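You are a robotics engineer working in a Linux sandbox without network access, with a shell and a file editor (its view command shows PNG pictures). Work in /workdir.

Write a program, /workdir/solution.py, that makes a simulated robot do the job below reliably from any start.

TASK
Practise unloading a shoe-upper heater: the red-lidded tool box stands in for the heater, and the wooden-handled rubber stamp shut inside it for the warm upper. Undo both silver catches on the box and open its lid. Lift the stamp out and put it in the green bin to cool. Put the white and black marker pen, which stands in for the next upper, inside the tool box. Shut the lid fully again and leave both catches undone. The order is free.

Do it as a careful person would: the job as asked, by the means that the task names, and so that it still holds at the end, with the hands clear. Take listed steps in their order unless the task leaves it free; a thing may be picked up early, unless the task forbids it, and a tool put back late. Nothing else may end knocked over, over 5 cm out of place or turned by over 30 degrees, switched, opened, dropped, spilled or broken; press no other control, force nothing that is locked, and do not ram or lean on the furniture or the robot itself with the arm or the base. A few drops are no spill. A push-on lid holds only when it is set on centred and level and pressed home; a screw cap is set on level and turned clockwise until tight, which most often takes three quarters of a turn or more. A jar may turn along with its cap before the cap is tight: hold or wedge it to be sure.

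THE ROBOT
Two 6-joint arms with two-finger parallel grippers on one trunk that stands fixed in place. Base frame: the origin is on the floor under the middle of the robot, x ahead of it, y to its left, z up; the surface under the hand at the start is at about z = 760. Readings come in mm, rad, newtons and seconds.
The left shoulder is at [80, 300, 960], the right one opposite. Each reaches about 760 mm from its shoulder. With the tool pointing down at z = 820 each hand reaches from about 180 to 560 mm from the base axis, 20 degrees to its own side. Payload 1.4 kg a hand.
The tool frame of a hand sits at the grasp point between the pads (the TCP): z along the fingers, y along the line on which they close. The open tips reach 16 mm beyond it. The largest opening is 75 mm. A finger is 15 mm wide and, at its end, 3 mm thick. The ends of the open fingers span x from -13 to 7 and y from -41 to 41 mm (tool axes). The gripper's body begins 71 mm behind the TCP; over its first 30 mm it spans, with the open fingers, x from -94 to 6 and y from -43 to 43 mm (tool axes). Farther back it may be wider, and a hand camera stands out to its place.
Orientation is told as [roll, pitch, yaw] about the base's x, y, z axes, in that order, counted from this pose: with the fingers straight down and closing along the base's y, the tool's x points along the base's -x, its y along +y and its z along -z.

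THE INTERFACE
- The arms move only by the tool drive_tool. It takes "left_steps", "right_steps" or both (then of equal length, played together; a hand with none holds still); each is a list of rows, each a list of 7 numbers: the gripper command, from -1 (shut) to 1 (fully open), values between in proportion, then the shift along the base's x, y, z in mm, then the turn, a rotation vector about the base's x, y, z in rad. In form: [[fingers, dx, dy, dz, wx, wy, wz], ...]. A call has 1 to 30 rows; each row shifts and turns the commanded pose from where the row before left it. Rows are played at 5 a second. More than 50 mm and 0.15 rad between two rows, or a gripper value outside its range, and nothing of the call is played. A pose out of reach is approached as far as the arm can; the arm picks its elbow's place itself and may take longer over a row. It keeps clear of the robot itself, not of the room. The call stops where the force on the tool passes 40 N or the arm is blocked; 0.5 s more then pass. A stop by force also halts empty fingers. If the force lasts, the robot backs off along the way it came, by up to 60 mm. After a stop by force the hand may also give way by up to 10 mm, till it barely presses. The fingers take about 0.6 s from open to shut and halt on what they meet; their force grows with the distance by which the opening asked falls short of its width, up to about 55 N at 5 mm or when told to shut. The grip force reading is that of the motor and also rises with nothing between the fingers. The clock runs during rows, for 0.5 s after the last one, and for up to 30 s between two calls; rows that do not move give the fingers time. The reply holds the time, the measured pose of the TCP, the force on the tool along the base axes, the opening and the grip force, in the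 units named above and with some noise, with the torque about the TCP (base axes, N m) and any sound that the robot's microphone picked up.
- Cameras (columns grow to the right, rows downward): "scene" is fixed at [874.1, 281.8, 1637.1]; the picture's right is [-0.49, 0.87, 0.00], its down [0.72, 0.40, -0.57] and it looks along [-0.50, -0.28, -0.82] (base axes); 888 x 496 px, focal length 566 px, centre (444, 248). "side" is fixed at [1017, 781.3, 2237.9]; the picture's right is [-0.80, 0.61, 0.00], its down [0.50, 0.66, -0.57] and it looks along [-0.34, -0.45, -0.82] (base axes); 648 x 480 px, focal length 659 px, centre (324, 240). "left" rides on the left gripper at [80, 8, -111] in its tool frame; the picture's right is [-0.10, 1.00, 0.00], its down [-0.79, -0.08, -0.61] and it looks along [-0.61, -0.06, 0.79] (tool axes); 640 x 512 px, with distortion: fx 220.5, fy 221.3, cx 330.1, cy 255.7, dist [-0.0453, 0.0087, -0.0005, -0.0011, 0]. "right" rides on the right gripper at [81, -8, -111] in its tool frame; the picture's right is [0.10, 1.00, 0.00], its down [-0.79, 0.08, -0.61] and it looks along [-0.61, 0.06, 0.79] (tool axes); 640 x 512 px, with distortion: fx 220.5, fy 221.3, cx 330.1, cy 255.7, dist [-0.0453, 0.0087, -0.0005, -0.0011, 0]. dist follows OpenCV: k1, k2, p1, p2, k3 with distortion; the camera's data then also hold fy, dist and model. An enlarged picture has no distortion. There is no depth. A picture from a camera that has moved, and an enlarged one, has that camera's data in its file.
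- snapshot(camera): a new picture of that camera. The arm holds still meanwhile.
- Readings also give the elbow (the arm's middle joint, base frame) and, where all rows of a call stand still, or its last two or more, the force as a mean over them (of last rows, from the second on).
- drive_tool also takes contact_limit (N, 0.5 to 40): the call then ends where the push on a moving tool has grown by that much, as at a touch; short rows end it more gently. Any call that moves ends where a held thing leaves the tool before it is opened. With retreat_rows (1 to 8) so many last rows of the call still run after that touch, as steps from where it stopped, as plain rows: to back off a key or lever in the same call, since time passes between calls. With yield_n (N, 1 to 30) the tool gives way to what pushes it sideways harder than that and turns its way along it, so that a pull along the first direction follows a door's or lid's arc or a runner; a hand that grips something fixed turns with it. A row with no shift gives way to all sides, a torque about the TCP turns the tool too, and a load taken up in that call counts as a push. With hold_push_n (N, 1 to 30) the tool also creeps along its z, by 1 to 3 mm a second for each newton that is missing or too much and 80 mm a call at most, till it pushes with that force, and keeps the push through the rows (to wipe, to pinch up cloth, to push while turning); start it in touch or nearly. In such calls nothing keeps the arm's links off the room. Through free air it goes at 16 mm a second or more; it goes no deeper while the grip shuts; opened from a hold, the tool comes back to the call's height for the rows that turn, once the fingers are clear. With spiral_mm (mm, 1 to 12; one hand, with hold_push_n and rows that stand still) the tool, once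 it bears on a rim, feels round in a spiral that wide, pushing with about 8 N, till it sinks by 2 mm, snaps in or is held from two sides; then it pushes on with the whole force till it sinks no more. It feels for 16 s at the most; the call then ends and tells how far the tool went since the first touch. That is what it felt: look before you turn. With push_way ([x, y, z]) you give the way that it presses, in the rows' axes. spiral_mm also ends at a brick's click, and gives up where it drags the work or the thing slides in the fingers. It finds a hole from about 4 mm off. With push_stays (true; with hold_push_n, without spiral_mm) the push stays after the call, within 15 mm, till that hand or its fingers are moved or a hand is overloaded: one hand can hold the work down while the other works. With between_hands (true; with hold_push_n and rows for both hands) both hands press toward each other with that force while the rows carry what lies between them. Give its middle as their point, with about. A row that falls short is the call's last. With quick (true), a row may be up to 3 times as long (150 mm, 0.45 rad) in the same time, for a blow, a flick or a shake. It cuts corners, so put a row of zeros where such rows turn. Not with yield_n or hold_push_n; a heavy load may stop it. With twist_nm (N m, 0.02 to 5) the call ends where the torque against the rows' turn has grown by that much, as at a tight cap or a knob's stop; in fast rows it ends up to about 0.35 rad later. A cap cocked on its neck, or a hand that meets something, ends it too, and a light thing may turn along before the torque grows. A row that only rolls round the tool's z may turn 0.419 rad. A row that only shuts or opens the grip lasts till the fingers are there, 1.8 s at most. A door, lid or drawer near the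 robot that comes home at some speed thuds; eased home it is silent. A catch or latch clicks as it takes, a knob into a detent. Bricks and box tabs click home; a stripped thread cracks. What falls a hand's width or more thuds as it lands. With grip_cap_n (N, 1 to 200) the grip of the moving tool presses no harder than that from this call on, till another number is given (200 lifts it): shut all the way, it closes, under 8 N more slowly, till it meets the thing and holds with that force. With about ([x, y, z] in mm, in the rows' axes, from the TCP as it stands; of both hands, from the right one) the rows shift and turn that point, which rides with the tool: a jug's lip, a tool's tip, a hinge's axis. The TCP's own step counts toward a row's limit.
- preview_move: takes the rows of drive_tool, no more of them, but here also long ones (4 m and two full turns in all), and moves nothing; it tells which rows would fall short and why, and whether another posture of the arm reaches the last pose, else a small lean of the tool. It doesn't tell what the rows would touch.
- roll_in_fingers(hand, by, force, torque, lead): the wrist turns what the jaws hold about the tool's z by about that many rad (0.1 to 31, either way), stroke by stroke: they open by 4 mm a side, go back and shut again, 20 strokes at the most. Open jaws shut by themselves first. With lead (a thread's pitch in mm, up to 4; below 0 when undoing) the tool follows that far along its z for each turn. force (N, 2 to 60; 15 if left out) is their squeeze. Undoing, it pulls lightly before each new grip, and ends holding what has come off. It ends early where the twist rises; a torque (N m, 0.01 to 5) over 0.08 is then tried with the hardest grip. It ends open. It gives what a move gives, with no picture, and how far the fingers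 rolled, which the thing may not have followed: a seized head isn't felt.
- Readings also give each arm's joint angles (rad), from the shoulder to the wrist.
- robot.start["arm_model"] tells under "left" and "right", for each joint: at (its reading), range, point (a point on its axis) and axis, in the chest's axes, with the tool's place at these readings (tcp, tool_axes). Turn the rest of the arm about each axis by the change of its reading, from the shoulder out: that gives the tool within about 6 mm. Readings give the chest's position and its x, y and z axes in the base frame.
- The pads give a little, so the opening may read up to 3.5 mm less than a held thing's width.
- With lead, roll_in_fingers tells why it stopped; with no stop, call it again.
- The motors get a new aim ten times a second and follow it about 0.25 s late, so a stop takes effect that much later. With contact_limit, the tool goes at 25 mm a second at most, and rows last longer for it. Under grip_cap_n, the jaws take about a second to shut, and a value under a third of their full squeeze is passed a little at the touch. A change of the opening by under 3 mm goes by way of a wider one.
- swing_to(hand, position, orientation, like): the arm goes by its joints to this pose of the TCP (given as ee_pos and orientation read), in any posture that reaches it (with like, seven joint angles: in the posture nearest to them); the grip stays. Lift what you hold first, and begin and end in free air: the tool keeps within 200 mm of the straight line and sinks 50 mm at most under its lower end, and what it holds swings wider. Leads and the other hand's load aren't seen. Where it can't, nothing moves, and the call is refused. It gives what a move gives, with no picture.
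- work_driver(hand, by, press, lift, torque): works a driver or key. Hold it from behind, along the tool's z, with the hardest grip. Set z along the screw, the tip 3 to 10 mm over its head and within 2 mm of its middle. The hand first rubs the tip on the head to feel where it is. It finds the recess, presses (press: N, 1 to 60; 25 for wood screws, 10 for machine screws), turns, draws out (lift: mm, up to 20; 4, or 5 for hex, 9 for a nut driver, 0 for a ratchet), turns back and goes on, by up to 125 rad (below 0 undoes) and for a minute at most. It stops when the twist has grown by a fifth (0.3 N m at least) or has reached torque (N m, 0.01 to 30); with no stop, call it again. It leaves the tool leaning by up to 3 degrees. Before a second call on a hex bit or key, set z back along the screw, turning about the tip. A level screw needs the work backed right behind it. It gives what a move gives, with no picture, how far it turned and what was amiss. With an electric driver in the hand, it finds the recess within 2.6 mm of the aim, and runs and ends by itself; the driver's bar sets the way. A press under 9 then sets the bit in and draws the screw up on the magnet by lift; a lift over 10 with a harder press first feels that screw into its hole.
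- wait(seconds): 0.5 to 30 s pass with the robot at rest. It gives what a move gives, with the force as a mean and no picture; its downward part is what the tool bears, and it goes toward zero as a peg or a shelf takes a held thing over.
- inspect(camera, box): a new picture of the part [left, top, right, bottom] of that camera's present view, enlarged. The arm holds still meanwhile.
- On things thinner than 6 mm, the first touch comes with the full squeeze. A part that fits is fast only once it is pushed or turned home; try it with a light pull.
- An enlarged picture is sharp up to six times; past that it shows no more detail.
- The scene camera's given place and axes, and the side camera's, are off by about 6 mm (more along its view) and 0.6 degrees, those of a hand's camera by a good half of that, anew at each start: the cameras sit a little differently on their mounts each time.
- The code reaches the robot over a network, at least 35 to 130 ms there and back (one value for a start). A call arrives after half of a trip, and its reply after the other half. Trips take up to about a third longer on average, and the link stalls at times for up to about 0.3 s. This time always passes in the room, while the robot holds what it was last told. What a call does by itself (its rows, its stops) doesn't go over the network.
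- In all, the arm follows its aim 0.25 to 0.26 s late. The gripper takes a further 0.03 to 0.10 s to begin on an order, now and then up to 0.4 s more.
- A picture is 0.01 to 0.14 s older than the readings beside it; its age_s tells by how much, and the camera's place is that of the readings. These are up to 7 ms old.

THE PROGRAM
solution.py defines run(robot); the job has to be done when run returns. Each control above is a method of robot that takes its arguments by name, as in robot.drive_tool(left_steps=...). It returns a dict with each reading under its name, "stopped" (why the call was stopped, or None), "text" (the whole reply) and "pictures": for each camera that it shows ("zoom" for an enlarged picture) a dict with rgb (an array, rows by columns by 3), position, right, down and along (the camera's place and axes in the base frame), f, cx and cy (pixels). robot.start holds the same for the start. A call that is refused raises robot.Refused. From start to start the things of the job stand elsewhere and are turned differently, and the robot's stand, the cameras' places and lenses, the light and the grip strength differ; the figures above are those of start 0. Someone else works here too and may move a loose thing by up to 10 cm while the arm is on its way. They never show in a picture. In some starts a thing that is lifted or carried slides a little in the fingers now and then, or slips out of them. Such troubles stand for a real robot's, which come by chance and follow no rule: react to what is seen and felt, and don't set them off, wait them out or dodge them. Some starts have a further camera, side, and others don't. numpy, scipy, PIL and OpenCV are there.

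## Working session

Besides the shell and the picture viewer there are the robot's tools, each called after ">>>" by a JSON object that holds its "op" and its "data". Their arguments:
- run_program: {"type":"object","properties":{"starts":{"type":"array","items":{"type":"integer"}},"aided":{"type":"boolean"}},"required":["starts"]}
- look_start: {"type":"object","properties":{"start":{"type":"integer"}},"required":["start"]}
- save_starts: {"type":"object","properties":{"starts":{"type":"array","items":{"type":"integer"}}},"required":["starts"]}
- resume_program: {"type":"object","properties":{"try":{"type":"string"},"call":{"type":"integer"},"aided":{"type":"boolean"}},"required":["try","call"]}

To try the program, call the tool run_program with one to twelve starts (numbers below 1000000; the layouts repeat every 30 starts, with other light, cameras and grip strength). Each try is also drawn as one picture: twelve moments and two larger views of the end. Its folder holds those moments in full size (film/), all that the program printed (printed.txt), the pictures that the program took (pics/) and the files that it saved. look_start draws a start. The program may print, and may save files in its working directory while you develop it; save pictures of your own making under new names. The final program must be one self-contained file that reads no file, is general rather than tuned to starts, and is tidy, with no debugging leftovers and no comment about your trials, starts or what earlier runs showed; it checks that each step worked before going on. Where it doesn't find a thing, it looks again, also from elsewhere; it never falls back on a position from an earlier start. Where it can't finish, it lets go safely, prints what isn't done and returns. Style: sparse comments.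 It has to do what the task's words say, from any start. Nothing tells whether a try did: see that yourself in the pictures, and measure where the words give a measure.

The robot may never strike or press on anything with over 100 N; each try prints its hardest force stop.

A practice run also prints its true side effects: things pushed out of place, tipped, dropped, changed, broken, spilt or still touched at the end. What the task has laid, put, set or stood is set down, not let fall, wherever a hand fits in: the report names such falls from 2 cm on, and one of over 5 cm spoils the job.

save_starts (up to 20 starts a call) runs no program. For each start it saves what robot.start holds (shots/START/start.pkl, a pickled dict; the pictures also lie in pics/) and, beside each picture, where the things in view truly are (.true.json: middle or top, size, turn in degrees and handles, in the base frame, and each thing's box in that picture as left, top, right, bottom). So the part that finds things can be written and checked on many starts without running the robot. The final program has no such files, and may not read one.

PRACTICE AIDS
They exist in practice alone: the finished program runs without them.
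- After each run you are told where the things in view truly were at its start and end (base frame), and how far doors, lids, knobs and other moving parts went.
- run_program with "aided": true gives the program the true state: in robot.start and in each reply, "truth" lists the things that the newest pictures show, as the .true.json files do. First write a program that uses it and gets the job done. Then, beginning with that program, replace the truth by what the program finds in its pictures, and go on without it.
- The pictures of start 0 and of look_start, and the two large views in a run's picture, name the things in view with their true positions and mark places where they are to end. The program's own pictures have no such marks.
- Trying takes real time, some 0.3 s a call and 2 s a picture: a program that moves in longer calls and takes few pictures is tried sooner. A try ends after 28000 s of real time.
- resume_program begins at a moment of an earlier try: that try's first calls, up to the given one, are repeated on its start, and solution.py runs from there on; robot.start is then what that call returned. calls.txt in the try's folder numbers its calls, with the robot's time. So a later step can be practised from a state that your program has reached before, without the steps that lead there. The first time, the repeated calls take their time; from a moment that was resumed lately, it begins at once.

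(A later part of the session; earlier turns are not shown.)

>>> {"op": "run_program", "data": {"starts": [1053,1055,1057,1060,1067,1074], "aided": true}}

```text
start 1053: the program ran to its end; ended at 538 s after 314 calls; force stops 0; side effects: marker was dropped, not set down; marker pen was let fall 8 cm into its place; picture: runs/047_start1053/film.png
truly, at the start (base frame, mm): left tool box catch middle [574.0, 220.0, 880.0], turned to 0.1 degrees (shut 0.0, open 80.0); right tool box catch middle [416.0, 62.0, 880.0], turned to 0.1 degrees (shut 0.0, open 80.0); tool box lid middle [575.0, 62.0, 927.0], turned to -0.0 degrees (shut 0.0, open 105.0); counting bin middle [359.0, -156.0, 795.0], turned -126.0 degrees; marker pen middle [523.0, -242.0, 769.0], turned -1.0 degrees; tool box middle [575.0, 62.0, 821.0], turned -135.0 degrees; ink pad middle [438.0, -368.0, 768.0], turned -135.0 degrees; battery fan speed dial middle [582.0, -469.0, 807.0], turned to 0.0 degrees (shut 0.0, open 120.0); paper packing slip middle [161.0, -210.0, 760.0], its own corners [[173.0, -120.0, 761.0], [72.0, -228.0, 760.0], [148.0, -300.0, 760.0], [249.0, -192.0, 761.0]], 100% lying open; battery fan middle [576.0, -539.0, 959.0], turned 175.0 degrees; battery fan vanes middle [579.0, -497.0, 1025.0], turned to 0.0 degrees (shut 0.0, open 180.0); reject bin middle [732.0, -414.0, 805.0], turned -135.0 degrees; rusty small nut middle [728.0, -438.0, 769.0], turned -90.0 degrees; small washer middle [788.0, -302.0, 765.0], turned -113.0 degrees; small washer middle [807.0, -292.0, 766.0], turned -105.0 degrees; small washer middle [816.0, -311.0, 766.0], turned -84.0 degrees
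truly, at the end (base frame, mm): left tool box catch middle [569.0, 231.0, 854.0], turned to 80.0 degrees (shut 0.0, open 80.0); right tool box catch middle [407.0, 76.0, 854.0], turned to 80.0 degrees (shut 0.0, open 80.0); tool box lid middle [574.0, 62.0, 927.0], turned to -0.0 degrees (shut 0.0, open 105.0); rubber stamp middle [348.0, -147.0, 780.0], turned -76.0 degrees; counting bin middle [364.0, -154.0, 795.0], turned -126.0 degrees; tool box middle [574.0, 63.0, 821.0], turned -136.0 degrees; battery fan vanes middle [579.0, -497.0, 1025.0], turned to 0.0 degrees (shut 0.0, open 180.0); ink pad middle [438.0, -368.0, 768.0], turned -135.0 degrees; battery fan middle [576.0, -539.0, 959.0], turned 175.0 degrees; battery fan speed dial middle [582.0, -469.0, 807.0], turned to 0.0 degrees (shut 0.0, open 120.0); paper packing slip middle [161.0, -210.0, 760.0], its own corners [[173.0, -120.0, 761.0], [72.0, -228.0, 760.0], [148.0, -300.0, 760.0], [249.0, -192.0, 761.0]], 100% lying open
truly, parts that move: left tool box catch turns from 0 (shut) to 80 (open) degrees: 0.1 at the start, 0 to 80 on the way, 80 at the end; right tool box catch turns from 0 (shut) to 80 (open) degrees: 0.1 at the start, 0 to 80 on the way, 80 at the end; tool box lid turns from 0 (shut) to 105 (open) degrees: -0 at the start, -0 to 105 on the way, -0 at the end; battery fan speed dial turns from 0 (shut) to 120 (open) degrees: 0 at the start, 0 to 0 on the way, 0 at the end; battery fan vanes turns from 0 (shut) to 180 (open) degrees: 0 at the start, 0 to 0 on the way, 0 at the end
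A step failed: test: the held thing left the tool.
A step failed: test: the held thing left the tool.

start 1055: the program ran to its end; ended at 853 s after 401 calls; force stops 0; side effects: stamp was dropped, not set down; rubber stamp was let fall 7 cm into its place; marker pen was let fall 4 cm into its place; picture: runs/047_start1055/film.png
truly, at the start (base frame, mm): left tool box catch middle [610.0, 185.0, 880.0], turned to 0.1 degrees (shut 0.0, open 80.0); right tool box catch middle [451.0, 27.0, 880.0], turned to 0.1 degrees (shut 0.0, open 80.0); tool box lid middle [610.0, 26.0, 927.0], turned to -0.0 degrees (shut 0.0, open 105.0); counting bin middle [368.0, -141.0, 795.0], turned 58.0 degrees; marker pen middle [454.0, -256.0, 769.0], turned 30.0 degrees; tool box middle [610.0, 27.0, 821.0], turned -135.0 degrees; ink pad middle [474.0, -403.0, 768.0], turned -135.0 degrees; paper packing slip middle [196.0, -245.0, 760.0], its own corners [[208.0, -155.0, 761.0], [107.0, -264.0, 760.0], [184.0, -335.0, 760.0], [285.0, -227.0, 761.0]], 100% lying open; battery fan speed dial middle [617.0, -504.0, 807.0], turned to 0.0 degrees (shut 0.0, open 120.0); battery fan middle [611.0, -574.0, 959.0], turned 175.0 degrees; battery fan vanes middle [615.0, -533.0, 1025.0], turned to 0.0 degrees (shut 0.0, open 180.0); reject bin middle [767.0, -449.0, 805.0], turned -135.0 degrees; rusty lock nut middle [781.0, -435.0, 770.0], turned -115.0 degrees; small washer middle [823.0, -338.0, 765.0], turned -113.0 degrees
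truly, at the end (base frame, mm): left tool box catch middle [597.0, 198.0, 854.0], turned to 80.0 degrees (shut 0.0, open 80.0); right tool box catch middle [437.0, 41.0, 854.0], turned to 80.0 degrees (shut 0.0, open 80.0); tool box lid middle [605.0, 30.0, 927.0], turned to -0.0 degrees (shut 0.0, open 105.0); counting bin middle [368.0, -141.0, 795.0], turned 58.0 degrees; tool box middle [605.0, 30.0, 821.0], turned -136.0 degrees; battery fan vanes middle [615.0, -533.0, 1025.0], turned to 0.0 degrees (shut 0.0, open 180.0); ink pad middle [474.0, -403.0, 768.0], turned -135.0 degrees; paper packing slip middle [196.0, -245.0, 760.0], its own corners [[208.0, -155.0, 761.0], [107.0, -264.0, 760.0], [184.0, -335.0, 760.0], [285.0, -227.0, 761.0]], 100% lying open; battery fan middle [611.0, -574.0, 959.0], turned 175.0 degrees; battery fan speed dial middle [617.0, -504.0, 807.0], turned to 0.0 degrees (shut 0.0, open 120.0)
truly, parts that move: left tool box catch turns from 0 (shut) to 80 (open) degrees: 0.1 at the start, 0 to 80 on the way, 80 at the end; right tool box catch turns from 0 (shut) to 80 (open) degrees: 0.1 at the start, 0 to 80 on the way, 80 at the end; tool box lid turns from 0 (shut) to 105 (open) degrees: -0 at the start, -0 to 105 on the way, -0 at the end; battery fan speed dial turns from 0 (shut) to 120 (open) degrees: 0 at the start, 0 to 0 on the way, 0 at the end; battery fan vanes turns from 0 (shut) to 180 (open) degrees: 0 at the start, 0 to 0 on the way, 0 at the end
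A step failed: test: the held thing left the tool.
A step failed: the stamp can't be grasped where it lies.
A step failed: the stamp can't be grasped where it lies.
A step failed: the stamp can't be grasped where it lies.
A step failed: the stamp can't be grasped where it lies.
A step failed: the stamp can't be grasped where it lies.
A step failed: test: the held thing left the tool.
A step failed: the stamp can't be grasped where it lies.
A step failed: the stamp can't be grasped where it lies.
A step failed: the stamp can't be grasped where it lies.
A step failed: the stamp can't be grasped where it lies.
A step failed: the stamp can't be grasped where it lies.
A step failed: the stamp can't be grasped where it lies.
Not done: moving the stamp from the tool box to the green bin.

start 1057: the program ran to its end; ended at 730 s after 367 calls; force stops 0; side effects: stamp was dropped, not set down; rubber stamp was let fall 13 cm into its place; picture: runs/047_start1057/film.png
truly, at the start (base frame, mm): left tool box catch middle [610.0, 185.0, 880.0], turned to 0.1 degrees (shut 0.0, open 80.0); right tool box catch middle [451.0, 27.0, 880.0], turned to 0.1 degrees (shut 0.0, open 80.0); tool box lid middle [610.0, 26.0, 927.0], turned to -0.0 degrees (shut 0.0, open 105.0); counting bin middle [359.0, -151.0, 795.0], turned 138.0 degrees; marker pen middle [581.0, -238.0, 769.0], turned 36.0 degrees; tool box middle [610.0, 27.0, 821.0], turned -135.0 degrees; ink pad middle [474.0, -403.0, 768.0], turned -135.0 degrees; paper packing slip middle [196.0, -245.0, 760.0], its own corners [[208.0, -155.0, 761.0], [107.0, -264.0, 760.0], [184.0, -335.0, 760.0], [285.0, -227.0, 761.0]], 100% lying open; battery fan speed dial middle [617.0, -504.0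, 807.0], turned to 0.0 degrees (shut 0.0, open 120.0); battery fan middle [611.0, -574.0, 959.0], turned 175.0 degrees; battery fan vanes middle [615.0, -533.0, 1025.0], turned to 0.0 degrees (shut 0.0, open 180.0); reject bin middle [767.0, -449.0, 805.0], turned -135.0 degrees; rusty small nut middle [764.0, -474.0, 769.0], turned -90.0 degrees; rusty lock nut middle [781.0, -435.0, 770.0], turned -115.0 degrees; small washer middle [814.0, -309.0, 765.0], turned -106.0 degrees; small washer middle [823.0, -338.0, 765.0], turned -113.0 degrees
truly, at the end (base frame, mm): left tool box catch middle [603.0, 194.0, 854.0], turned to 80.0 degrees (shut 0.0, open 80.0); right tool box catch middle [439.0, 43.0, 854.0], turned to 80.0 degrees (shut 0.0, open 80.0); tool box lid middle [606.0, 26.0, 927.0], turned to -0.0 degrees (shut 0.0, open 105.0); rubber stamp middle [395.0, -138.0, 780.0], turned 23.0 degrees; counting bin middle [365.0, -150.0, 795.0], turned 125.0 degrees; tool box middle [606.0, 26.0, 821.0], turned -137.0 degrees; battery fan vanes middle [615.0, -533.0, 1025.0], turned to 0.0 degrees (shut 0.0, open 180.0); ink pad middle [474.0, -403.0, 768.0], turned -135.0 degrees; paper packing slip middle [196.0, -245.0, 760.0], its own corners [[208.0, -155.0, 761.0], [107.0, -264.0, 760.0], [184.0, -335.0, 760.0], [285.0, -227.0, 761.0]], 100% lying open; battery fan middle [611.0, -574.0, 959.0], turned 175.0 degrees; battery fan speed dial middle [617.0, -504.0, 807.0], turned to 0.0 degrees (shut 0.0, open 120.0)
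truly, parts that move: left tool box catch turns from 0 (shut) to 80 (open) degrees: 0.1 at the start, 0 to 80 on the way, 80 at the end; right tool box catch turns from 0 (shut) to 80 (open) degrees: 0.1 at the start, 0 to 80 on the way, 80 at the end; tool box lid turns from 0 (shut) to 105 (open) degrees: -0 at the start, -0 to 105 on the way, -0 at the end; battery fan speed dial turns from 0 (shut) to 120 (open) degrees: 0 at the start, 0 to 0 on the way, 0 at the end; battery fan vanes turns from 0 (shut) to 180 (open) degrees: 0 at the start, 0 to 0 on the way, 0 at the end
A step failed: test: the held thing left the tool.
A step failed: test: the held thing left the tool.
A step failed: the marker pen can't be grasped where it lies.
A step failed: the marker pen can't be grasped where it lies.

start 1060: the program ran to its end; ended at 897 s after 460 calls; force stops 0; side effects: marker was dropped, not set down; marker pen was let fall 15 cm into its place; picture: runs/047_start1060/film.png
truly, at the start (base frame, mm): left tool box catch middle [574.0, 291.0, 880.0], turned to 0.1 degrees (shut 0.0, open 80.0); right tool box catch middle [416.0, 133.0, 880.0], turned to 0.1 degrees (shut 0.0, open 80.0); tool box lid middle [575.0, 132.0, 927.0], turned to -0.0 degrees (shut 0.0, open 105.0); rubber stamp middle [541.0, 95.0, 803.0], turned -135.0 degrees; counting bin middle [351.0, -58.0, 795.0], turned -118.0 degrees; marker pen middle [604.0, -117.0, 769.0], turned -142.0 degrees; tool box middle [575.0, 133.0, 821.0], turned -135.0 degrees; ink pad middle [438.0, -297.0, 768.0], turned -135.0 degrees; battery fan speed dial middle [582.0, -398.0, 807.0], turned to 0.0 degrees (shut 0.0, open 120.0); battery fan middle [576.0, -468.0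, 959.0], turned 175.0 degrees; battery fan vanes middle [579.0, -427.0, 1025.0], turned to 0.0 degrees (shut 0.0, open 180.0); paper packing slip middle [161.0, -139.0, 760.0], its own corners [[173.0, -49.0, 761.0], [72.0, -158.0, 760.0], [148.0, -229.0, 760.0], [249.0, -121.0, 761.0]], 100% lying open; reject bin middle [732.0, -343.0, 805.0], turned -135.0 degrees; rusty small nut middle [728.0, -368.0, 769.0], turned -90.0 degrees; small washer middle [778.0, -202.0, 765.0], turned -106.0 degrees; small washer middle [788.0, -232.0, 765.0], turned -113.0 degrees
truly, at the end (base frame, mm): left tool box catch middle [572.0, 323.0, 854.0], turned to 80.0 degrees (shut 0.0, open 80.0); right tool box catch middle [406.0, 173.0, 854.0], turned to 80.0 degrees (shut 0.0, open 80.0); tool box lid middle [573.0, 155.0, 927.0], turned to -0.0 degrees (shut 0.0, open 105.0); rubber stamp middle [351.0, -55.0, 780.0], turned -37.0 degrees; counting bin middle [347.0, -53.0, 795.0], turned -117.0 degrees; tool box middle [573.0, 155.0, 821.0], turned -138.0 degrees; battery fan vanes middle [579.0, -427.0, 1025.0], turned to 0.0 degrees (shut 0.0, open 180.0); ink pad middle [438.0, -297.0, 768.0], turned -135.0 degrees; battery fan middle [576.0, -468.0, 959.0], turned 175.0 degrees; battery fan speed dial middle [582.0, -398.0, 807.0], turned to 0.0 degrees (shut 0.0, open 120.0); paper packing slip middle [161.0, -139.0, 760.0], its own corners [[173.0, -49.0, 761.0], [72.0, -158.0, 760.0], [148.0, -229.0, 760.0], [249.0, -121.0, 761.0]], 100% lying open
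truly, parts that move: left tool box catch turns from 0 (shut) to 80 (open) degrees: 0.1 at the start, 0 to 80 on the way, 80 at the end; right tool box catch turns from 0 (shut) to 80 (open) degrees: 0.1 at the start, 0 to 80 on the way, 80 at the end; tool box lid turns from 0 (shut) to 105 (open) degrees: -0 at the start, -0 to 105 on the way, -0 at the end; battery fan speed dial turns from 0 (shut) to 120 (open) degrees: 0 at the start, 0 to 0 on the way, 0 at the end; battery fan vanes turns from 0 (shut) to 180 (open) degrees: 0 at the start, 0 to 0 on the way, 0 at the end
A step failed: test: the held thing left the tool.
A step failed: the hand doesn't get over the stamp.
A step failed: the grip missed the stamp.
A step failed: the stamp can't be grasped where it lies.
A step failed: stopped in row 10 (right hand): the held thing left the tool; the commanded pose is now the measured one.
A step failed: test: the held thing left the tool.

start 1067: the program ran to its end; ended at 548 s after 330 calls; force stops 0; side effects: none; picture: runs/047_start1067/film.png
truly, at the start (base frame, mm): left tool box catch middle [574.0, 150.0, 880.0], turned to 0.1 degrees (shut 0.0, open 80.0); right tool box catch middle [416.0, -9.0, 880.0], turned to 0.1 degrees (shut 0.0, open 80.0); tool box lid middle [575.0, -9.0, 927.0], turned to -0.0 degrees (shut 0.0, open 105.0); counting bin middle [294.0, -153.0, 795.0], turned -120.0 degrees; marker pen middle [499.0, -320.0, 769.0], turned 167.0 degrees; tool box middle [575.0, -9.0, 821.0], turned -135.0 degrees; ink pad middle [438.0, -438.0, 768.0], turned -135.0 degrees; paper packing slip middle [161.0, -281.0, 760.0], its own corners [[173.0, -191.0, 761.0], [72.0, -299.0, 760.0], [148.0,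 -371.0, 760.0], [249.0, -262.0, 761.0]], 100% lying open; battery fan speed dial middle [582.0, -540.0, 807.0], turned to 0.0 degrees (shut 0.0, open 120.0); battery fan vanes middle [579.0, -568.0, 1025.0], turned to 0.0 degrees (shut 0.0, open 180.0); battery fan middle [576.0, -609.0, 959.0], turned 175.0 degrees; reject bin middle [732.0, -484.0, 805.0], turned -135.0 degrees; rusty small nut middle [728.0, -509.0, 769.0], turned -90.0 degrees; small washer middle [788.0, -373.0, 765.0], turned -113.0 degrees; small washer middle [807.0, -362.0, 766.0], turned -105.0 degrees; small washer middle [810.0, -341.0, 765.0], turned -88.0 degrees
truly, at the end (base frame, mm): left tool box catch middle [564.0, 157.0, 854.0], turned to 80.0 degrees (shut 0.0, open 80.0); right tool box catch middle [406.0, -2.0, 854.0], turned to 80.0 degrees (shut 0.0, open 80.0); tool box lid middle [574.0, -11.0, 927.0], turned to -0.0 degrees (shut 0.0, open 105.0); rubber stamp middle [290.0, -151.0, 803.0], turned -95.0 degrees; counting bin middle [294.0, -153.0, 795.0], turned -120.0 degrees; tool box middle [574.0, -11.0, 821.0], turned -135.0 degrees; battery fan vanes middle [579.0, -568.0, 1025.0], turned to 0.0 degrees (shut 0.0, open 180.0); ink pad middle [438.0, -438.0, 768.0], turned -135.0 degrees; paper packing slip middle [161.0, -281.0, 760.0], its own corners [[173.0, -191.0, 761.0], [72.0, -299.0, 760.0], [148.0, -371.0, 760.0], [249.0, -262.0, 761.0]], 100% lying open; battery fan middle [576.0, -609.0, 959.0], turned 175.0 degrees; battery fan speed dial middle [582.0, -540.0, 807.0], turned to 0.0 degrees (shut 0.0, open 120.0)
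truly, parts that move: left tool box catch turns from 0 (shut) to 80 (open) degrees: 0.1 at the start, -0 to 80 on the way, 80 at the end; right tool box catch turns from 0 (shut) to 80 (open) degrees: 0.1 at the start, 0 to 80 on the way, 80 at the end; tool box lid turns from 0 (shut) to 105 (open) degrees: -0 at the start, -0 to 105 on the way, -0 at the end; battery fan speed dial turns from 0 (shut) to 120 (open) degrees: 0 at the start, 0 to 0 on the way, 0 at the end; battery fan vanes turns from 0 (shut) to 180 (open) degrees: 0 at the start, 0 to 0 on the way, 0 at the end
A step failed: test: the held thing left the tool.
A step failed: test: the held thing left the tool.

start 1074: the program ran to its end; ended at 625 s after 347 calls; force stops 0; side effects: none; picture: runs/047_start1074/film.png
truly, at the start (base frame, mm): left tool box catch middle [574.0, 150.0, 880.0], turned to 0.1 degrees (shut 0.0, open 80.0); right tool box catch middle [416.0, -9.0, 880.0], turned to 0.1 degrees (shut 0.0, open 80.0); tool box lid middle [575.0, -9.0, 927.0], turned to -0.0 degrees (shut 0.0, open 105.0); counting bin middle [297.0, -164.0, 795.0], turned 33.0 degrees; marker pen middle [544.0, -308.0, 769.0], turned 13.0 degrees; tool box middle [575.0, -9.0, 821.0], turned -135.0 degrees; ink pad middle [438.0, -438.0, 768.0], turned -135.0 degrees; paper packing slip middle [161.0, -281.0, 760.0], its own corners [[173.0, -191.0, 761.0], [72.0, -299.0, 760.0], [148.0, -371.0, 760.0], [249.0, -262.0, 761.0]], 100% lying open; battery fan speed dial middle [582.0, -540.0, 807.0], turned to 0.0 degrees (shut 0.0, open 120.0); battery fan vanes middle [579.0, -568.0, 1025.0], turned to 0.0 degrees (shut 0.0, open 180.0); battery fan middle [576.0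, -609.0, 959.0], turned 175.0 degrees; reject bin middle [732.0, -484.0, 805.0], turned -135.0 degrees; rusty lock nut middle [746.0, -470.0, 770.0], turned -115.0 degrees; rusty small nut middle [728.0, -509.0, 769.0], turned -90.0 degrees
truly, at the end (base frame, mm): left tool box catch middle [563.0, 160.0, 854.0], turned to 80.0 degrees (shut 0.0, open 80.0); right tool box catch middle [403.0, 4.0, 854.0], turned to 80.0 degrees (shut 0.0, open 80.0); tool box lid middle [571.0, -8.0, 927.0], turned to -0.0 degrees (shut 0.0, open 105.0); rubber stamp middle [310.0, -155.0, 780.0], turned 98.0 degrees; counting bin middle [313.0, -162.0, 795.0], turned 30.0 degrees; tool box middle [571.0, -7.0, 821.0], turned -136.0 degrees; battery fan vanes middle [579.0, -568.0, 1025.0], turned to 0.0 degrees (shut 0.0, open 180.0); ink pad middle [438.0, -438.0, 768.0], turned -135.0 degrees; paper packing slip middle [161.0, -281.0, 760.0], its own corners [[173.0, -191.0, 761.0], [72.0, -299.0, 760.0], [148.0, -371.0, 760.0], [249.0, -262.0, 761.0]], 100% lying open; battery fan middle [576.0, -609.0, 959.0], turned 175.0 degrees; battery fan speed dial middle [582.0, -540.0, 807.0], turned to 0.0 degrees (shut 0.0, open 120.0)
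truly, parts that move: left tool box catch turns from 0 (shut) to 80 (open) degrees: 0.1 at the start, 0.1 to 80 on the way, 80 at the end; right tool box catch turns from 0 (shut) to 80 (open) degrees: 0.1 at the start, 0 to 80 on the way, 80 at the end; tool box lid turns from 0 (shut) to 105 (open) degrees: -0 at the start, -0 to 105 on the way, -0 at the end; battery fan speed dial turns from 0 (shut) to 120 (open) degrees: 0 at the start, 0 to 0 on the way, 0 at the end; battery fan vanes turns from 0 (shut) to 180 (open) degrees: 0 at the start, 0 to 0 on the way, 0 at the end
A step failed: test: the held thing left the tool.
A step failed: the stamp is no longer where it was.
A step failed: test: the held thing left the tool.
```

```bash
cd /workdir; for s in 1053 1060 1057 1074; do echo == $s; ./nn 47.$s | grep -v "green bin\|ink pad\|checkpoint\|@\| match \|settle" | sed -n '/TEST DROP/,/stroke/p' | cut -c1-110; done | head -190
```

```text
== 1053
130 TEST DROP stamp 6 10
133 TROUBLE test: the held thing left the tool
139 seek stamp [53 -55.7 20] up 0.0 err [-7.3 2 0] yaw -0
139 grasp right 6890 [-28.7 -4.8 -0] z [-2.3 -1.1 -9.7] y [-9.7 0.9 2.2]
143 again stamp [51.5 -56.5 20] up 0.0 err [-6.8 3.5 0] yaw -0
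143 grasp right 6890 [-28.7 -4.8 -0] z [-2.3 -1.1 -9.7] y [-9.7 0.9 2.2]
148 again stamp False
148 grasp right 6890 [-28.7 -4.8 -0] z [-2.3 -1.1 -9.7] y [-9.7 0.9 2.2]
155 down [3.7 0.4 6.8]
156 gripped 29.5 [0.7 -1.4 3.4]
157 place [307.1 -12.6 21.5] z [0.8 -2.3 -9.7] y [-2.7 -9.4 2]
161 place [310.6 -13.3 21.5] z [0.8 -2.3 -9.7] y [-2.7 -9.4 2]
165 place [310.1 -12.8 21.5] z [0.8 -2.3 -9.7] y [-2.7 -9.4 2]
167 set down [3.2 2.2 6.4] [4.5 5.7 15.2]
175 again stamp [308.3 -12.7 20] up 0.0 err [-9.1 1.7 0] yaw -2
175 grasp right 71523 [-16.9 -0 26.4] z [-5.8 3 -7.6] y [-5.8 -8 1.2]
179 again marker pen [247.4 179.2 9] up 1.0 err [-6.6 1.7 0] yaw 0
179 grasp right 71523 [-16.9 -0 26.4] z [-5.8 2.9 -7.6] y [-5.7 -8.1 1.2]
184 again marker pen [247.4 177.2 9] up 1.0 err [-8 3.1 0] yaw 0
184 grasp right 71523 [-16.9 -0 26.4] z [-5.8 2.9 -7.6] y [-5.7 -8.1 1.2]
186 down [-0.2 -0.5 -0.7]
187 gripped 15.6 [-1.1 -1.8 -2]
188 handover [(16), (10), (-90), (0), (21.0)] [(130), (-20), (190), (160), (0), (40)]
198 taken 16.8 15.7 [0.1 4.3 -0.8] [0.4 -2 -0.8]
202 place [50 -0 20] z [1.5 1.9 -9.7] y [-1.4 9.7 1.7]
207 place [50 -0 20] z [1.5 1.9 -9.7] y [-1.4 9.7 1.7]
207 TEST DROP marker pen 2 8
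208 heard thud
210 TROUBLE test: the held thing left the tool
216 seek marker pen [15.2 31.5 13] up 1.0 err [-7.4 4.4 1] yaw -1
216 grasp left 68688 [-20.7 0 4.1] z [-3.6 2 -9.1] y [-0.7 9.7 2.4]
221 again marker pen [17.2 32.9 13] up 1.0 err [-7.9 1.9 1] yaw -1
221 grasp left 68688 [-20.7 0 4.1] z [-3.6 2 -9.1] y [-0.7 9.7 2.4]
226 again marker pen [13.8 31.4 13] up 1.0 err [-6.5 5.3 1] yaw -1
226 grasp left 68688 [-20.7 0 4.1] z [-3.6 2 -9.1] y [-0.7 9.7 2.4]
233 down [0.2 -1.5 4.1]
234 gripped 15.8 [-0.6 -0.9 1.2]
235 place [25 15 13] z [-3.4 1.6 -9.3] y [-0.1 9.8 1.7]
239 place [25 15 13] z [-3.4 1.6 -9.3] y [-0.1 9.8 1.7]
243 place [25 15 13] z [-3.4 1.6 -9.3] y [-0.1 9.8 1.7]
250 set down [0.3 -1.7 1.5] [3.8 -3.3 13.6]
258 again marker pen [27.4 17.9 13] up 1.0 err [-6.7 1.5 1] yaw -1
258 stroke left [0 -90 0 0 80]
== 1060
167 TEST DROP stamp 6 10
170 TROUBLE test: the held thing left the tool
176 seek stamp [50.4 -40.8 20] up 0.0 err [5.8 -1.7 0] yaw -1
176 grasp left 679 [-28.6 -2.1 5.8] z [0.4 0.8 -10] y [-10 -0.9 -0.4]
181 again stamp [49.7 -44.8 20] up 0.0 err [3.5 1.6 0] yaw -1
181 grasp left 13 [-28.9 1.7 4] z [0 0 -10] y [-10 0.9 0]
186 again stamp [49.2 -44.4 20] up 0.0 err [3.2 1.6 0] yaw -1
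186 grasp left 410 [-28.9 1.7 4] z [0 0 -10] y [-10 0.9 0]
191 again stamp [49.1 -45.1 20] up 0.0 err [2.7 2.1 0] yaw -1
191 grasp left 95 [-28.9 1.7 4] z [0 0 -10] y [-10 0.9 0]
196 again stamp [50.1 -45.2 20] up 0.0 err [2 1.4 0] yaw -1
196 grasp left 305 [-28.9 1.7 4] z [0 0 -10] y [-10 0.9 0]
201 again stamp [50.7 -45.2 20] up 0.0 err [1.5 0.9 0] yaw -3
201 grasp left 807 [-29 0.5 4.1] z [-0.9 0.1 -10] y [-9.9 0.9 0.9]
206 again stamp [49.3 -41.9 20] up 0.0 err [4.9 -0.5 0] yaw -1
206 grasp left 5991 [-28.9 1.4 4.1] z [-0.9 0.1 -10] y [-9.9 0.9 0.9]
211 again stamp [51.2 -41.2 20] up 0.0 err [4 -2.4 0] yaw 0
211 TROUBLE the hand doesn't get over the stamp
211 grasp left 667 [-28.6 2.4 5.6] z [0.5 0.7 -10] y [-10 0.9 -0.4]
216 again stamp [50.5 -43.9 20] up 0.0 err [2.6 0 0] yaw -2
216 grasp left 25 [-28.8 -2.8 4] z [0 0 -10] y [-10 -0.9 0]
221 again stamp [50.4 -45.9 20] up 0.0 err [1.2 1.4 0] yaw -2
221 grasp left 142 [-28.8 -2.8 4] z [0 0 -10] y [-10 -0.9 0]
226 again stamp False
226 grasp left 142 [-28.8 -2.8 4] z [0 0 -10] y [-10 -0.9 0]
228 down [-1.2 0.9 -3.3]
229 gripped 0.0 [-0.5 0.4 -3.5]
231 TROUBLE the grip missed the stamp
232 grasp left 142 [-28.8 -2.8 4] z [0 0 -10] y [-10 -0.9 0]
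235 again stamp [117.1 -10.9 43] up 1.0 err [22.7 -25.6 23] yaw 26
235 grasp left 6403 [-2.5 2 23.7] z [-1.6 0.7 -9.8] y [0.8 -9.9 -0.9]
239 again stamp [112.6 -40.3 20] up 0.0 err [5.1 -1.7 0] yaw -0
239 grasp right 6891 [-26.4 -11 1.2] z [-2.3 -1.1 -9.7] y [-8.7 -4.1 2.6]
244 again stamp [91 -55 20] up 0.0 err [6 1 0] yaw -1
244 grasp left 305 [-29 -0.3 4] z [0 0 -10] y [-10 0.9 0]
250 again stamp [94.1 -59.1 20] up 0.0 err [1 1.7 0] yaw -1
250 TROUBLE the stamp can't be grasped where it lies
255 seek stamp [93.7 -53.5 20] up 0.0 err [5.2 -2 0] yaw 0
255 grasp left 597 [-29 0.3 4] z [0.9 -0.1 -10] y [-9.9 0.9 -0.9]
260 again stamp [94.4 -58.4 20] up 0.0 err [1.2 1 0] yaw -1
260 grasp right 7766 [-28.5 -4.3 -2.7] z [-3.5 -2.4 -9.1] y [-9.3 -0.4 3.7]
265 again stamp [92.5 -53.5 20] up 0.0 err [6 -1.1 0] yaw 0
265 grasp left 597 [-29 0.3 4] z [0.9 -0.1 -10] y [-9.9 0.9 -0.9]
270 again stamp [94.1 -57.1 20] up 0.0 err [2.4 0.3 0] yaw -3
270 grasp left 562 [-29.1 -1.2 3.1] z [0.7 -0.5 -10] y [-9.9 0.8 -0.8]
275 again stamp False
275 grasp left 562 [-29.1 -1.2 3.1] z [0.7 -0.5 -10] y [-9.9 0.8 -0.8]
282 down [1 -0.4 -1.5]
283 gripped 30.1 [2.3 -0.7 -2.4]
284 place [298.2 -25.5 21.2] z [0.4 0.9 -10] y [1 -9.9 -0.8]
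288 place [293.7 -24.3 21.2] z [0.4 0.9 -10] y [1 -9.9 -0.8]
292 place [292.3 -22.9 21.2] z [0.4 0.9 -10] y [1 -9.9 -0.8]
299 set down [-0.8 0.2 6.7] [3.5 -3.7 18.2]
307 again stamp [286.9 -25.1 20] up 0.0 err [5.4 0.5 0] yaw 3
307 grasp right 49203 [-20.7 0 17.2] z [-1.6 3 -9.4] y [-8.8 -4.8 0]
312 again marker pen [297.4 148.1 9] up 1.0 err [9.1 -3.5 0] yaw -1
312 grasp right 49203 [-20.7 0 17.2] z [-1.7 3 -9.4] y [-8.7 -4.9 0]
317 again marker pen [296 153.4 9] up 1.0 err [13.9 -6.3 0] yaw -1
317 grasp right 49203 [-20.7 0 17.2] z [-1.7 3 -9.4] y [-8.7 -4.9 0]
321 down [-1.6 -0.1 -1.7]
322 gripped 16.8 [-1.4 0.6 -2]
323 stopped stopped in row 10 (right hand): the held thing left the tool; the commanded pose is now the measur
324 TROUBLE stopped in row 10 (right hand): the held thing left the tool; the commanded pose is now the measur
329 seek marker pen [333.2 101 9] up 1.0 err [8.5 -4.5 0] yaw -2
329 grasp right 24893 [20.7 -0 2.1] z [-1.7 3 -9.4] y [-8.7 -4.8 0]
333 again marker pen [332.7 99.5 9] up 1.0 err [7.8 -3.1 0] yaw -1
333 grasp right 24893 [20.7 -0 2.1] z [-1.7 3 -9.4] y [-8.7 -5 0]
338 again marker pen [332.7 99.5 9] up 1.0 err [7.8 -3.1 0] yaw -1
338 grasp right 24893 [20.7 -0 2.1] z [-1.7 3 -9.4] y [-8.7 -5 0]
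344 down [-1.8 0.3 -1.8]
345 gripped 15.9 [-1.9 0.2 -2.1]
346 handover [(40), (20), (90), (180), (16.0)] [(60), (-70), (190), (300), (0), (-60)]
356 taken 16.9 15.8 [0.1 1.1 1.3] [-1.2 -3.4 -0.7]
360 place [-50 0 18.3] z [-3.3 0.9 -9.4] y [-2.6 -9.7 -0]
361 TEST DROP marker pen 7 17
364 TROUBLE test: the held thing left the tool
370 seek marker pen [10.5 -16.5 13] up 1.0 err [6.2 1.5 0] yaw 0
370 grasp left 25181 [19.1 -0 -0.8] z [-4.6 1.9 -8.7] y [-3.8 -9.2 0]
375 again marker pen [9.1 -15.1 13] up 1.0 err [8.2 1.5 0] yaw -0
375 grasp left 25181 [19.1 -0 -0.8] z [-4.6 2 -8.7] y [-4 -9.2 0]
380 again marker pen [14.8 -19.1 13] up 1.0 err [1.3 0.4 0] yaw -0
380 grasp left 25181 [19.1 -0 -0.8] z [-4.6 2 -8.7] y [-4 -9.2 0]
387 down [-1.2 -1.4 -0.3]
388 gripped 15.4 [-0.1 -0.7 0.1]
389 place [25 -0 13] z [-4.6 1.9 -8.7] y [-3.8 -9.2 0]
393 place [25 -0 13] z [-4.6 1.9 -8.7] y [-3.8 -9.2 0]
397 place [25 -0 13] z [-4.6 1.9 -8.7] y [-3.8 -9.2 0]
401 set down [-0.7 -0.6 0.2] [5.5 -2.4 13.9]
409 again marker pen [18.2 2.8 13] up 1.0 err [7.4 3.4 -1] yaw 0
409 stroke left [0 90 0 10 80]
== 1057
131 TEST DROP stamp 12 18
132 heard thud
134 TROUBLE test: the held thing left the tool
139 seek stamp [343.1 -60 27] up -0.4 err [4.5 3.1 1] yaw -1
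139 grasp right 1169 [-15.8 19.6 -1.4] z [-0.8 1.6 -9.8] y [-9.9 0.7 0.9]
143 again stamp [345.3 -59 27] up -0.4 err [3.8 0.8 1] yaw 2
143 grasp right 1169 [-14.6 20.2 -1.5] z [-0.8 1.6 -9.8] y [-9.9 0.7 0.9]
148 again stamp [326.8 -55.8 27] up -0.4 err [4.3 2.5 0] yaw 15
148 grasp right 6353 [-15.8 19.6 -1.4] z [-0.8 1.6 -9.8] y [-9.9 0.7 0.9]
160 down [-0.1 0.7 -1.7]
161 gripped 26.4 [-0.3 -0.4 -2.4]
162 place [297.7 -43.8 36] z [2.4 0.7 -9.7] y [-9.2 -2.9 -2.5]
166 place [301.2 -44.3 36] z [2.4 0.7 -9.7] y [-9.2 -2.9 -2.5]
170 place [300.9 -45.3 36] z [2.4 0.7 -9.7] y [-9.2 -2.9 -2.5]
172 set down [0.6 -0.1 -4.8] [0.2 1.7 3.5]
180 again stamp [271.9 -34.8 20] up 0.0 err [-3.7 1.7 0] yaw -2
180 grasp right 71786 [-15.6 0 26.2] z [-7 0.9 -7.1] y [-1.3 -9.9 0]
184 again marker pen [203.9 169 9] up 1.0 err [1.2 3.1 0] yaw 1
184 grasp right 71786 [-15.6 0 26.2] z [-7 0.9 -7.1] y [-1.3 -9.9 0]
189 again marker pen [200.1 167.9 9] up 1.0 err [3.2 6.5 0] yaw 1
189 grasp right 71786 [-15.6 0 26.2] z [-7 0.9 -7.1] y [-1.3 -9.9 0]
192 down [0.4 -0.9 -0.1]
193 gripped 15.5 [0.2 -0.7 -0.7]
194 handover [(8), (10), (-90), (0), (16.0)] [(130), (-20), (190), (160), (0), (40)]
209 taken 16.9 15.4 [-2.6 4.8 1.8] [0.5 -1.5 -5.8]
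213 place [75 15 21.6] z [1.7 3.4 -9.3] y [-0.1 9.4 3.4]
214 TEST DROP marker pen 22 26
215 heard thud
217 TROUBLE test: the held thing left the tool
223 seek marker pen [83.7 -82 13] up 1.0 err [3.3 4.7 1] yaw -1
223 grasp right 20238 [-57.3 0 34.2] z [-3.1 -3.5 -8.8] y [0.8 -9.4 3.4]
227 again marker pen [69.3 -85.8 13] up 1.0 err [11 17.4 1] yaw 2
227 TROUBLE the marker pen can't be grasped where it lies
231 seek marker pen [83.8 -82.2 13] up 1.0 err [3.3 4.7 1] yaw 0
231 grasp right 63974 [-57.3 0 33.2] z [-3.2 -2.6 -9.1] y [1 -9.7 2.4]
235 again marker pen [83.3 -82.7 13] up 1.0 err [3.3 5.4 1] yaw -2
235 grasp right 20238 [-57.3 0 34.2] z [-3.2 -3.5 -8.8] y [0.7 -9.4 3.4]
239 again marker pen [65.4 -87.4 13] up 1.0 err [12.9 21.3 1] yaw 1
239 TROUBLE the marker pen can't be grasped where it lies
243 seek marker pen [82.3 -81.8 13] up 1.0 err [4.7 5.4 1] yaw 0
243 grasp right 63974 [-57.3 0 33.2] z [-3.2 -2.6 -9.1] y [1 -9.7 2.4]
247 again marker pen [85.1 -82.7 13] up 1.0 err [2.1 4.1 1] yaw -2
247 grasp right 63689 [-60.1 0 22.1] z [-1.6 -2.5 -9.6] y [0.6 -9.7 2.4]
252 again marker pen False
252 grasp right 63689 [-60.1 0 22.1] z [-1.6 -2.5 -9.6] y [0.6 -9.7 2.4]
259 down [-1.5 -2.7 4.4]
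260 gripped 17.8 [-1.4 -2.4 2.4]
261 handover [(-8), (20), (90), (180), (17.0)] [(130), (-20), (190), (320), (0), (-40)]
275 taken 15.6 17.1 [1 4.1 0.6] [-4.8 -3.2 5.3]
279 place [75 30 23.1] z [2.7 5.1 -8.1] y [-1.2 8.6 5]
284 place [75 30 23.1] z [2.7 5.1 -8.1] y [-1.2 8.6 5]
288 place [75 30 23.1] z [2.7 5.1 -8.1] y [-1.2 8.6 5]
290 set down [-1.6 0.9 -2.4] [5.8 -2.3 15]
298 again marker pen [79.8 38.9 13] up 1.0 err [-2.4 0.6 1] yaw 2
```

```bash
cd /workdir && ls && wc -l src/*.py && cat src/job.py
```

```text
fin.py
final_v1.py
mk.sh
nn
notes.txt
pics
runs
shots
sm
solution.py
src
src_v0
src_v1
src_v2
src_v3
start0
tools
v
   173 src/belief.py
   165 src/boxmodel.py
    74 src/cam.py
   262 src/carry.py
    53 src/coll.py
    82 src/dbg.py
    75 src/grasps.py
   138 src/job.py
   122 src/kin.py
   253 src/lid.py
   111 src/plan.py
   171 src/rig.py
   203 src/scene.py
   218 src/things.py
  2100 total
class Job:
    """Each task picks its next step from what is seen and held, so that a failed step is simply made up for."""

    def __init__(self, robot):
        self.scene = Scene(robot)
        self.rig = self.scene.rig
        self.surveyed = False

    def holder(self):
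        """The hand that still holds something; an empty one is opened."""
        rig = self.rig
        for hand, held in rig.held.items():
            if held and not grips(rig, hand, held.shape):
                self.scene.lose(held.shape, rig.tool(hand))
                rig.held[hand] = None
            if not rig.held[hand] and rig.asked[hand] < FULL_OPENING:
                rig.set_fingers(hand, FULL_OPENING)
        return next((hand for hand in SIDE if rig.held[hand]), None)

    def undo_catches(self):
        if self.scene.box_is_aside:
            slide_box(self.scene, self.scene.home)
        for x in CATCH_X[::-1]:
            undo_catch(self.scene, x)

    def open_box(self):
        self.undo_catches()
        open_lid(self.scene)

    def pen_cost(self, lid):
        return min(option[0].min() for option in grasp_options(self.scene, PEN, lid))

    def look_round(self, holder):
        if not self.surveyed:
            self.scene.survey()
            self.surveyed = True
        if self.scene.where[BIN] is None:
            self.scene.seek(BIN)
        return True

    def lay_pen_ready(self, holder):
        """Moves the pen if the open lid would be in the way of grasping it; for that the box may have to go aside."""
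        scene = self.scene
        if holder:
            put(scene, holder, on_bench)
        elif scene.where[PEN] is None:
            scene.seek(PEN)
        elif scene.lid_is_open or scene.pen_is_in_box() or self.pen_cost(LID_OPEN) < min(self.pen_cost(0) + 2, CRAMPED):
            return True
        elif self.pen_cost(0) > CRAMPED and not scene.box_is_aside:
            slide_box(scene, scene.home @ pose(p=[-88, -10, 0]))
        else:
            pick(scene, PEN)

    def unload(self, holder):
        scene = self.scene
        if holder:
            put(scene, holder, in_bin)
        elif scene.set_down[STAMP] and scene.stamp_is_in_bin():
            return True
        elif not scene.lid_is_open:
            self.open_box()
        elif scene.where[STAMP] is None:
            scene.seek(STAMP)
        else:
            pick(scene, STAMP)

    def load(self, holder):
        scene = self.scene
        if scene.set_down[PEN] and scene.pen_is_in_box():
            return True
        elif not scene.lid_is_open:
            if self.lay_pen_ready(holder):
                self.open_box()
        elif holder == "right":
            pass_pen(scene, holder)
        elif holder:
            put(scene, holder, in_box)
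        elif scene.where[PEN] is None:
            scene.seek(PEN)
        elif self.pen_cost(LID_OPEN) > CRAMPED and not scene.pen_is_in_box():
            shut_lid(scene)
        else:
            pick(scene, PEN)

    def close_box(self, holder):
        if self.scene.lid_is_open:
            shut_lid(self.scene)
        self.undo_catches()
        if self.scene.lid_is_ajar():
            open_lid(self.scene)
            shut_lid(self.scene)
            raise Trouble("the lid stood ajar")
        return True

    def let_go(self, holder):
        if not holder:
            return True
        try:
            put(self.scene, holder, on_bench)
        except Trouble:
            if self.holder():
                put_below(self.scene, holder)

    def stand_clear(self, holder):
        for hand in SIDE:
            self.scene.swing(hand, REST)
        return True

    def attempt(self, task):
        """Repeats a task's step until it tells that the task is done, or has failed too often."""
        if skipped(task.__name__): return True
        troubles = 0
        for _ in range(25):
            try:
                checkpoint(self, task.__name__)
                if task(self.holder()):
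                    return True
            except (Trouble, ValueError, self.rig.robot.Refused) as trouble:
                print(f"A step failed: {trouble}.")
                note("TROUBLE", trouble)
                troubles += 1
                if troubles == 6:
                    break
        return False

    def work(self):
        to_do = {self.unload: "moving the stamp from the tool box to the green bin",
                 self.load: "putting the marker pen in the tool box",
                 self.close_box: "leaving the lid shut with both catches undone"}
        if self.attempt(self.look_round):
            self.attempt(self.lay_pen_ready)
            for task in (self.unload, self.load, self.unload, self.load, self.close_box, self.close_box):
                if task in to_do and self.attempt(self.let_go) and self.attempt(task):
                    del to_do[task]
            self.attempt(self.stand_clear)
        for task in to_do.values():
            print(f"Not done: {task}.")
```

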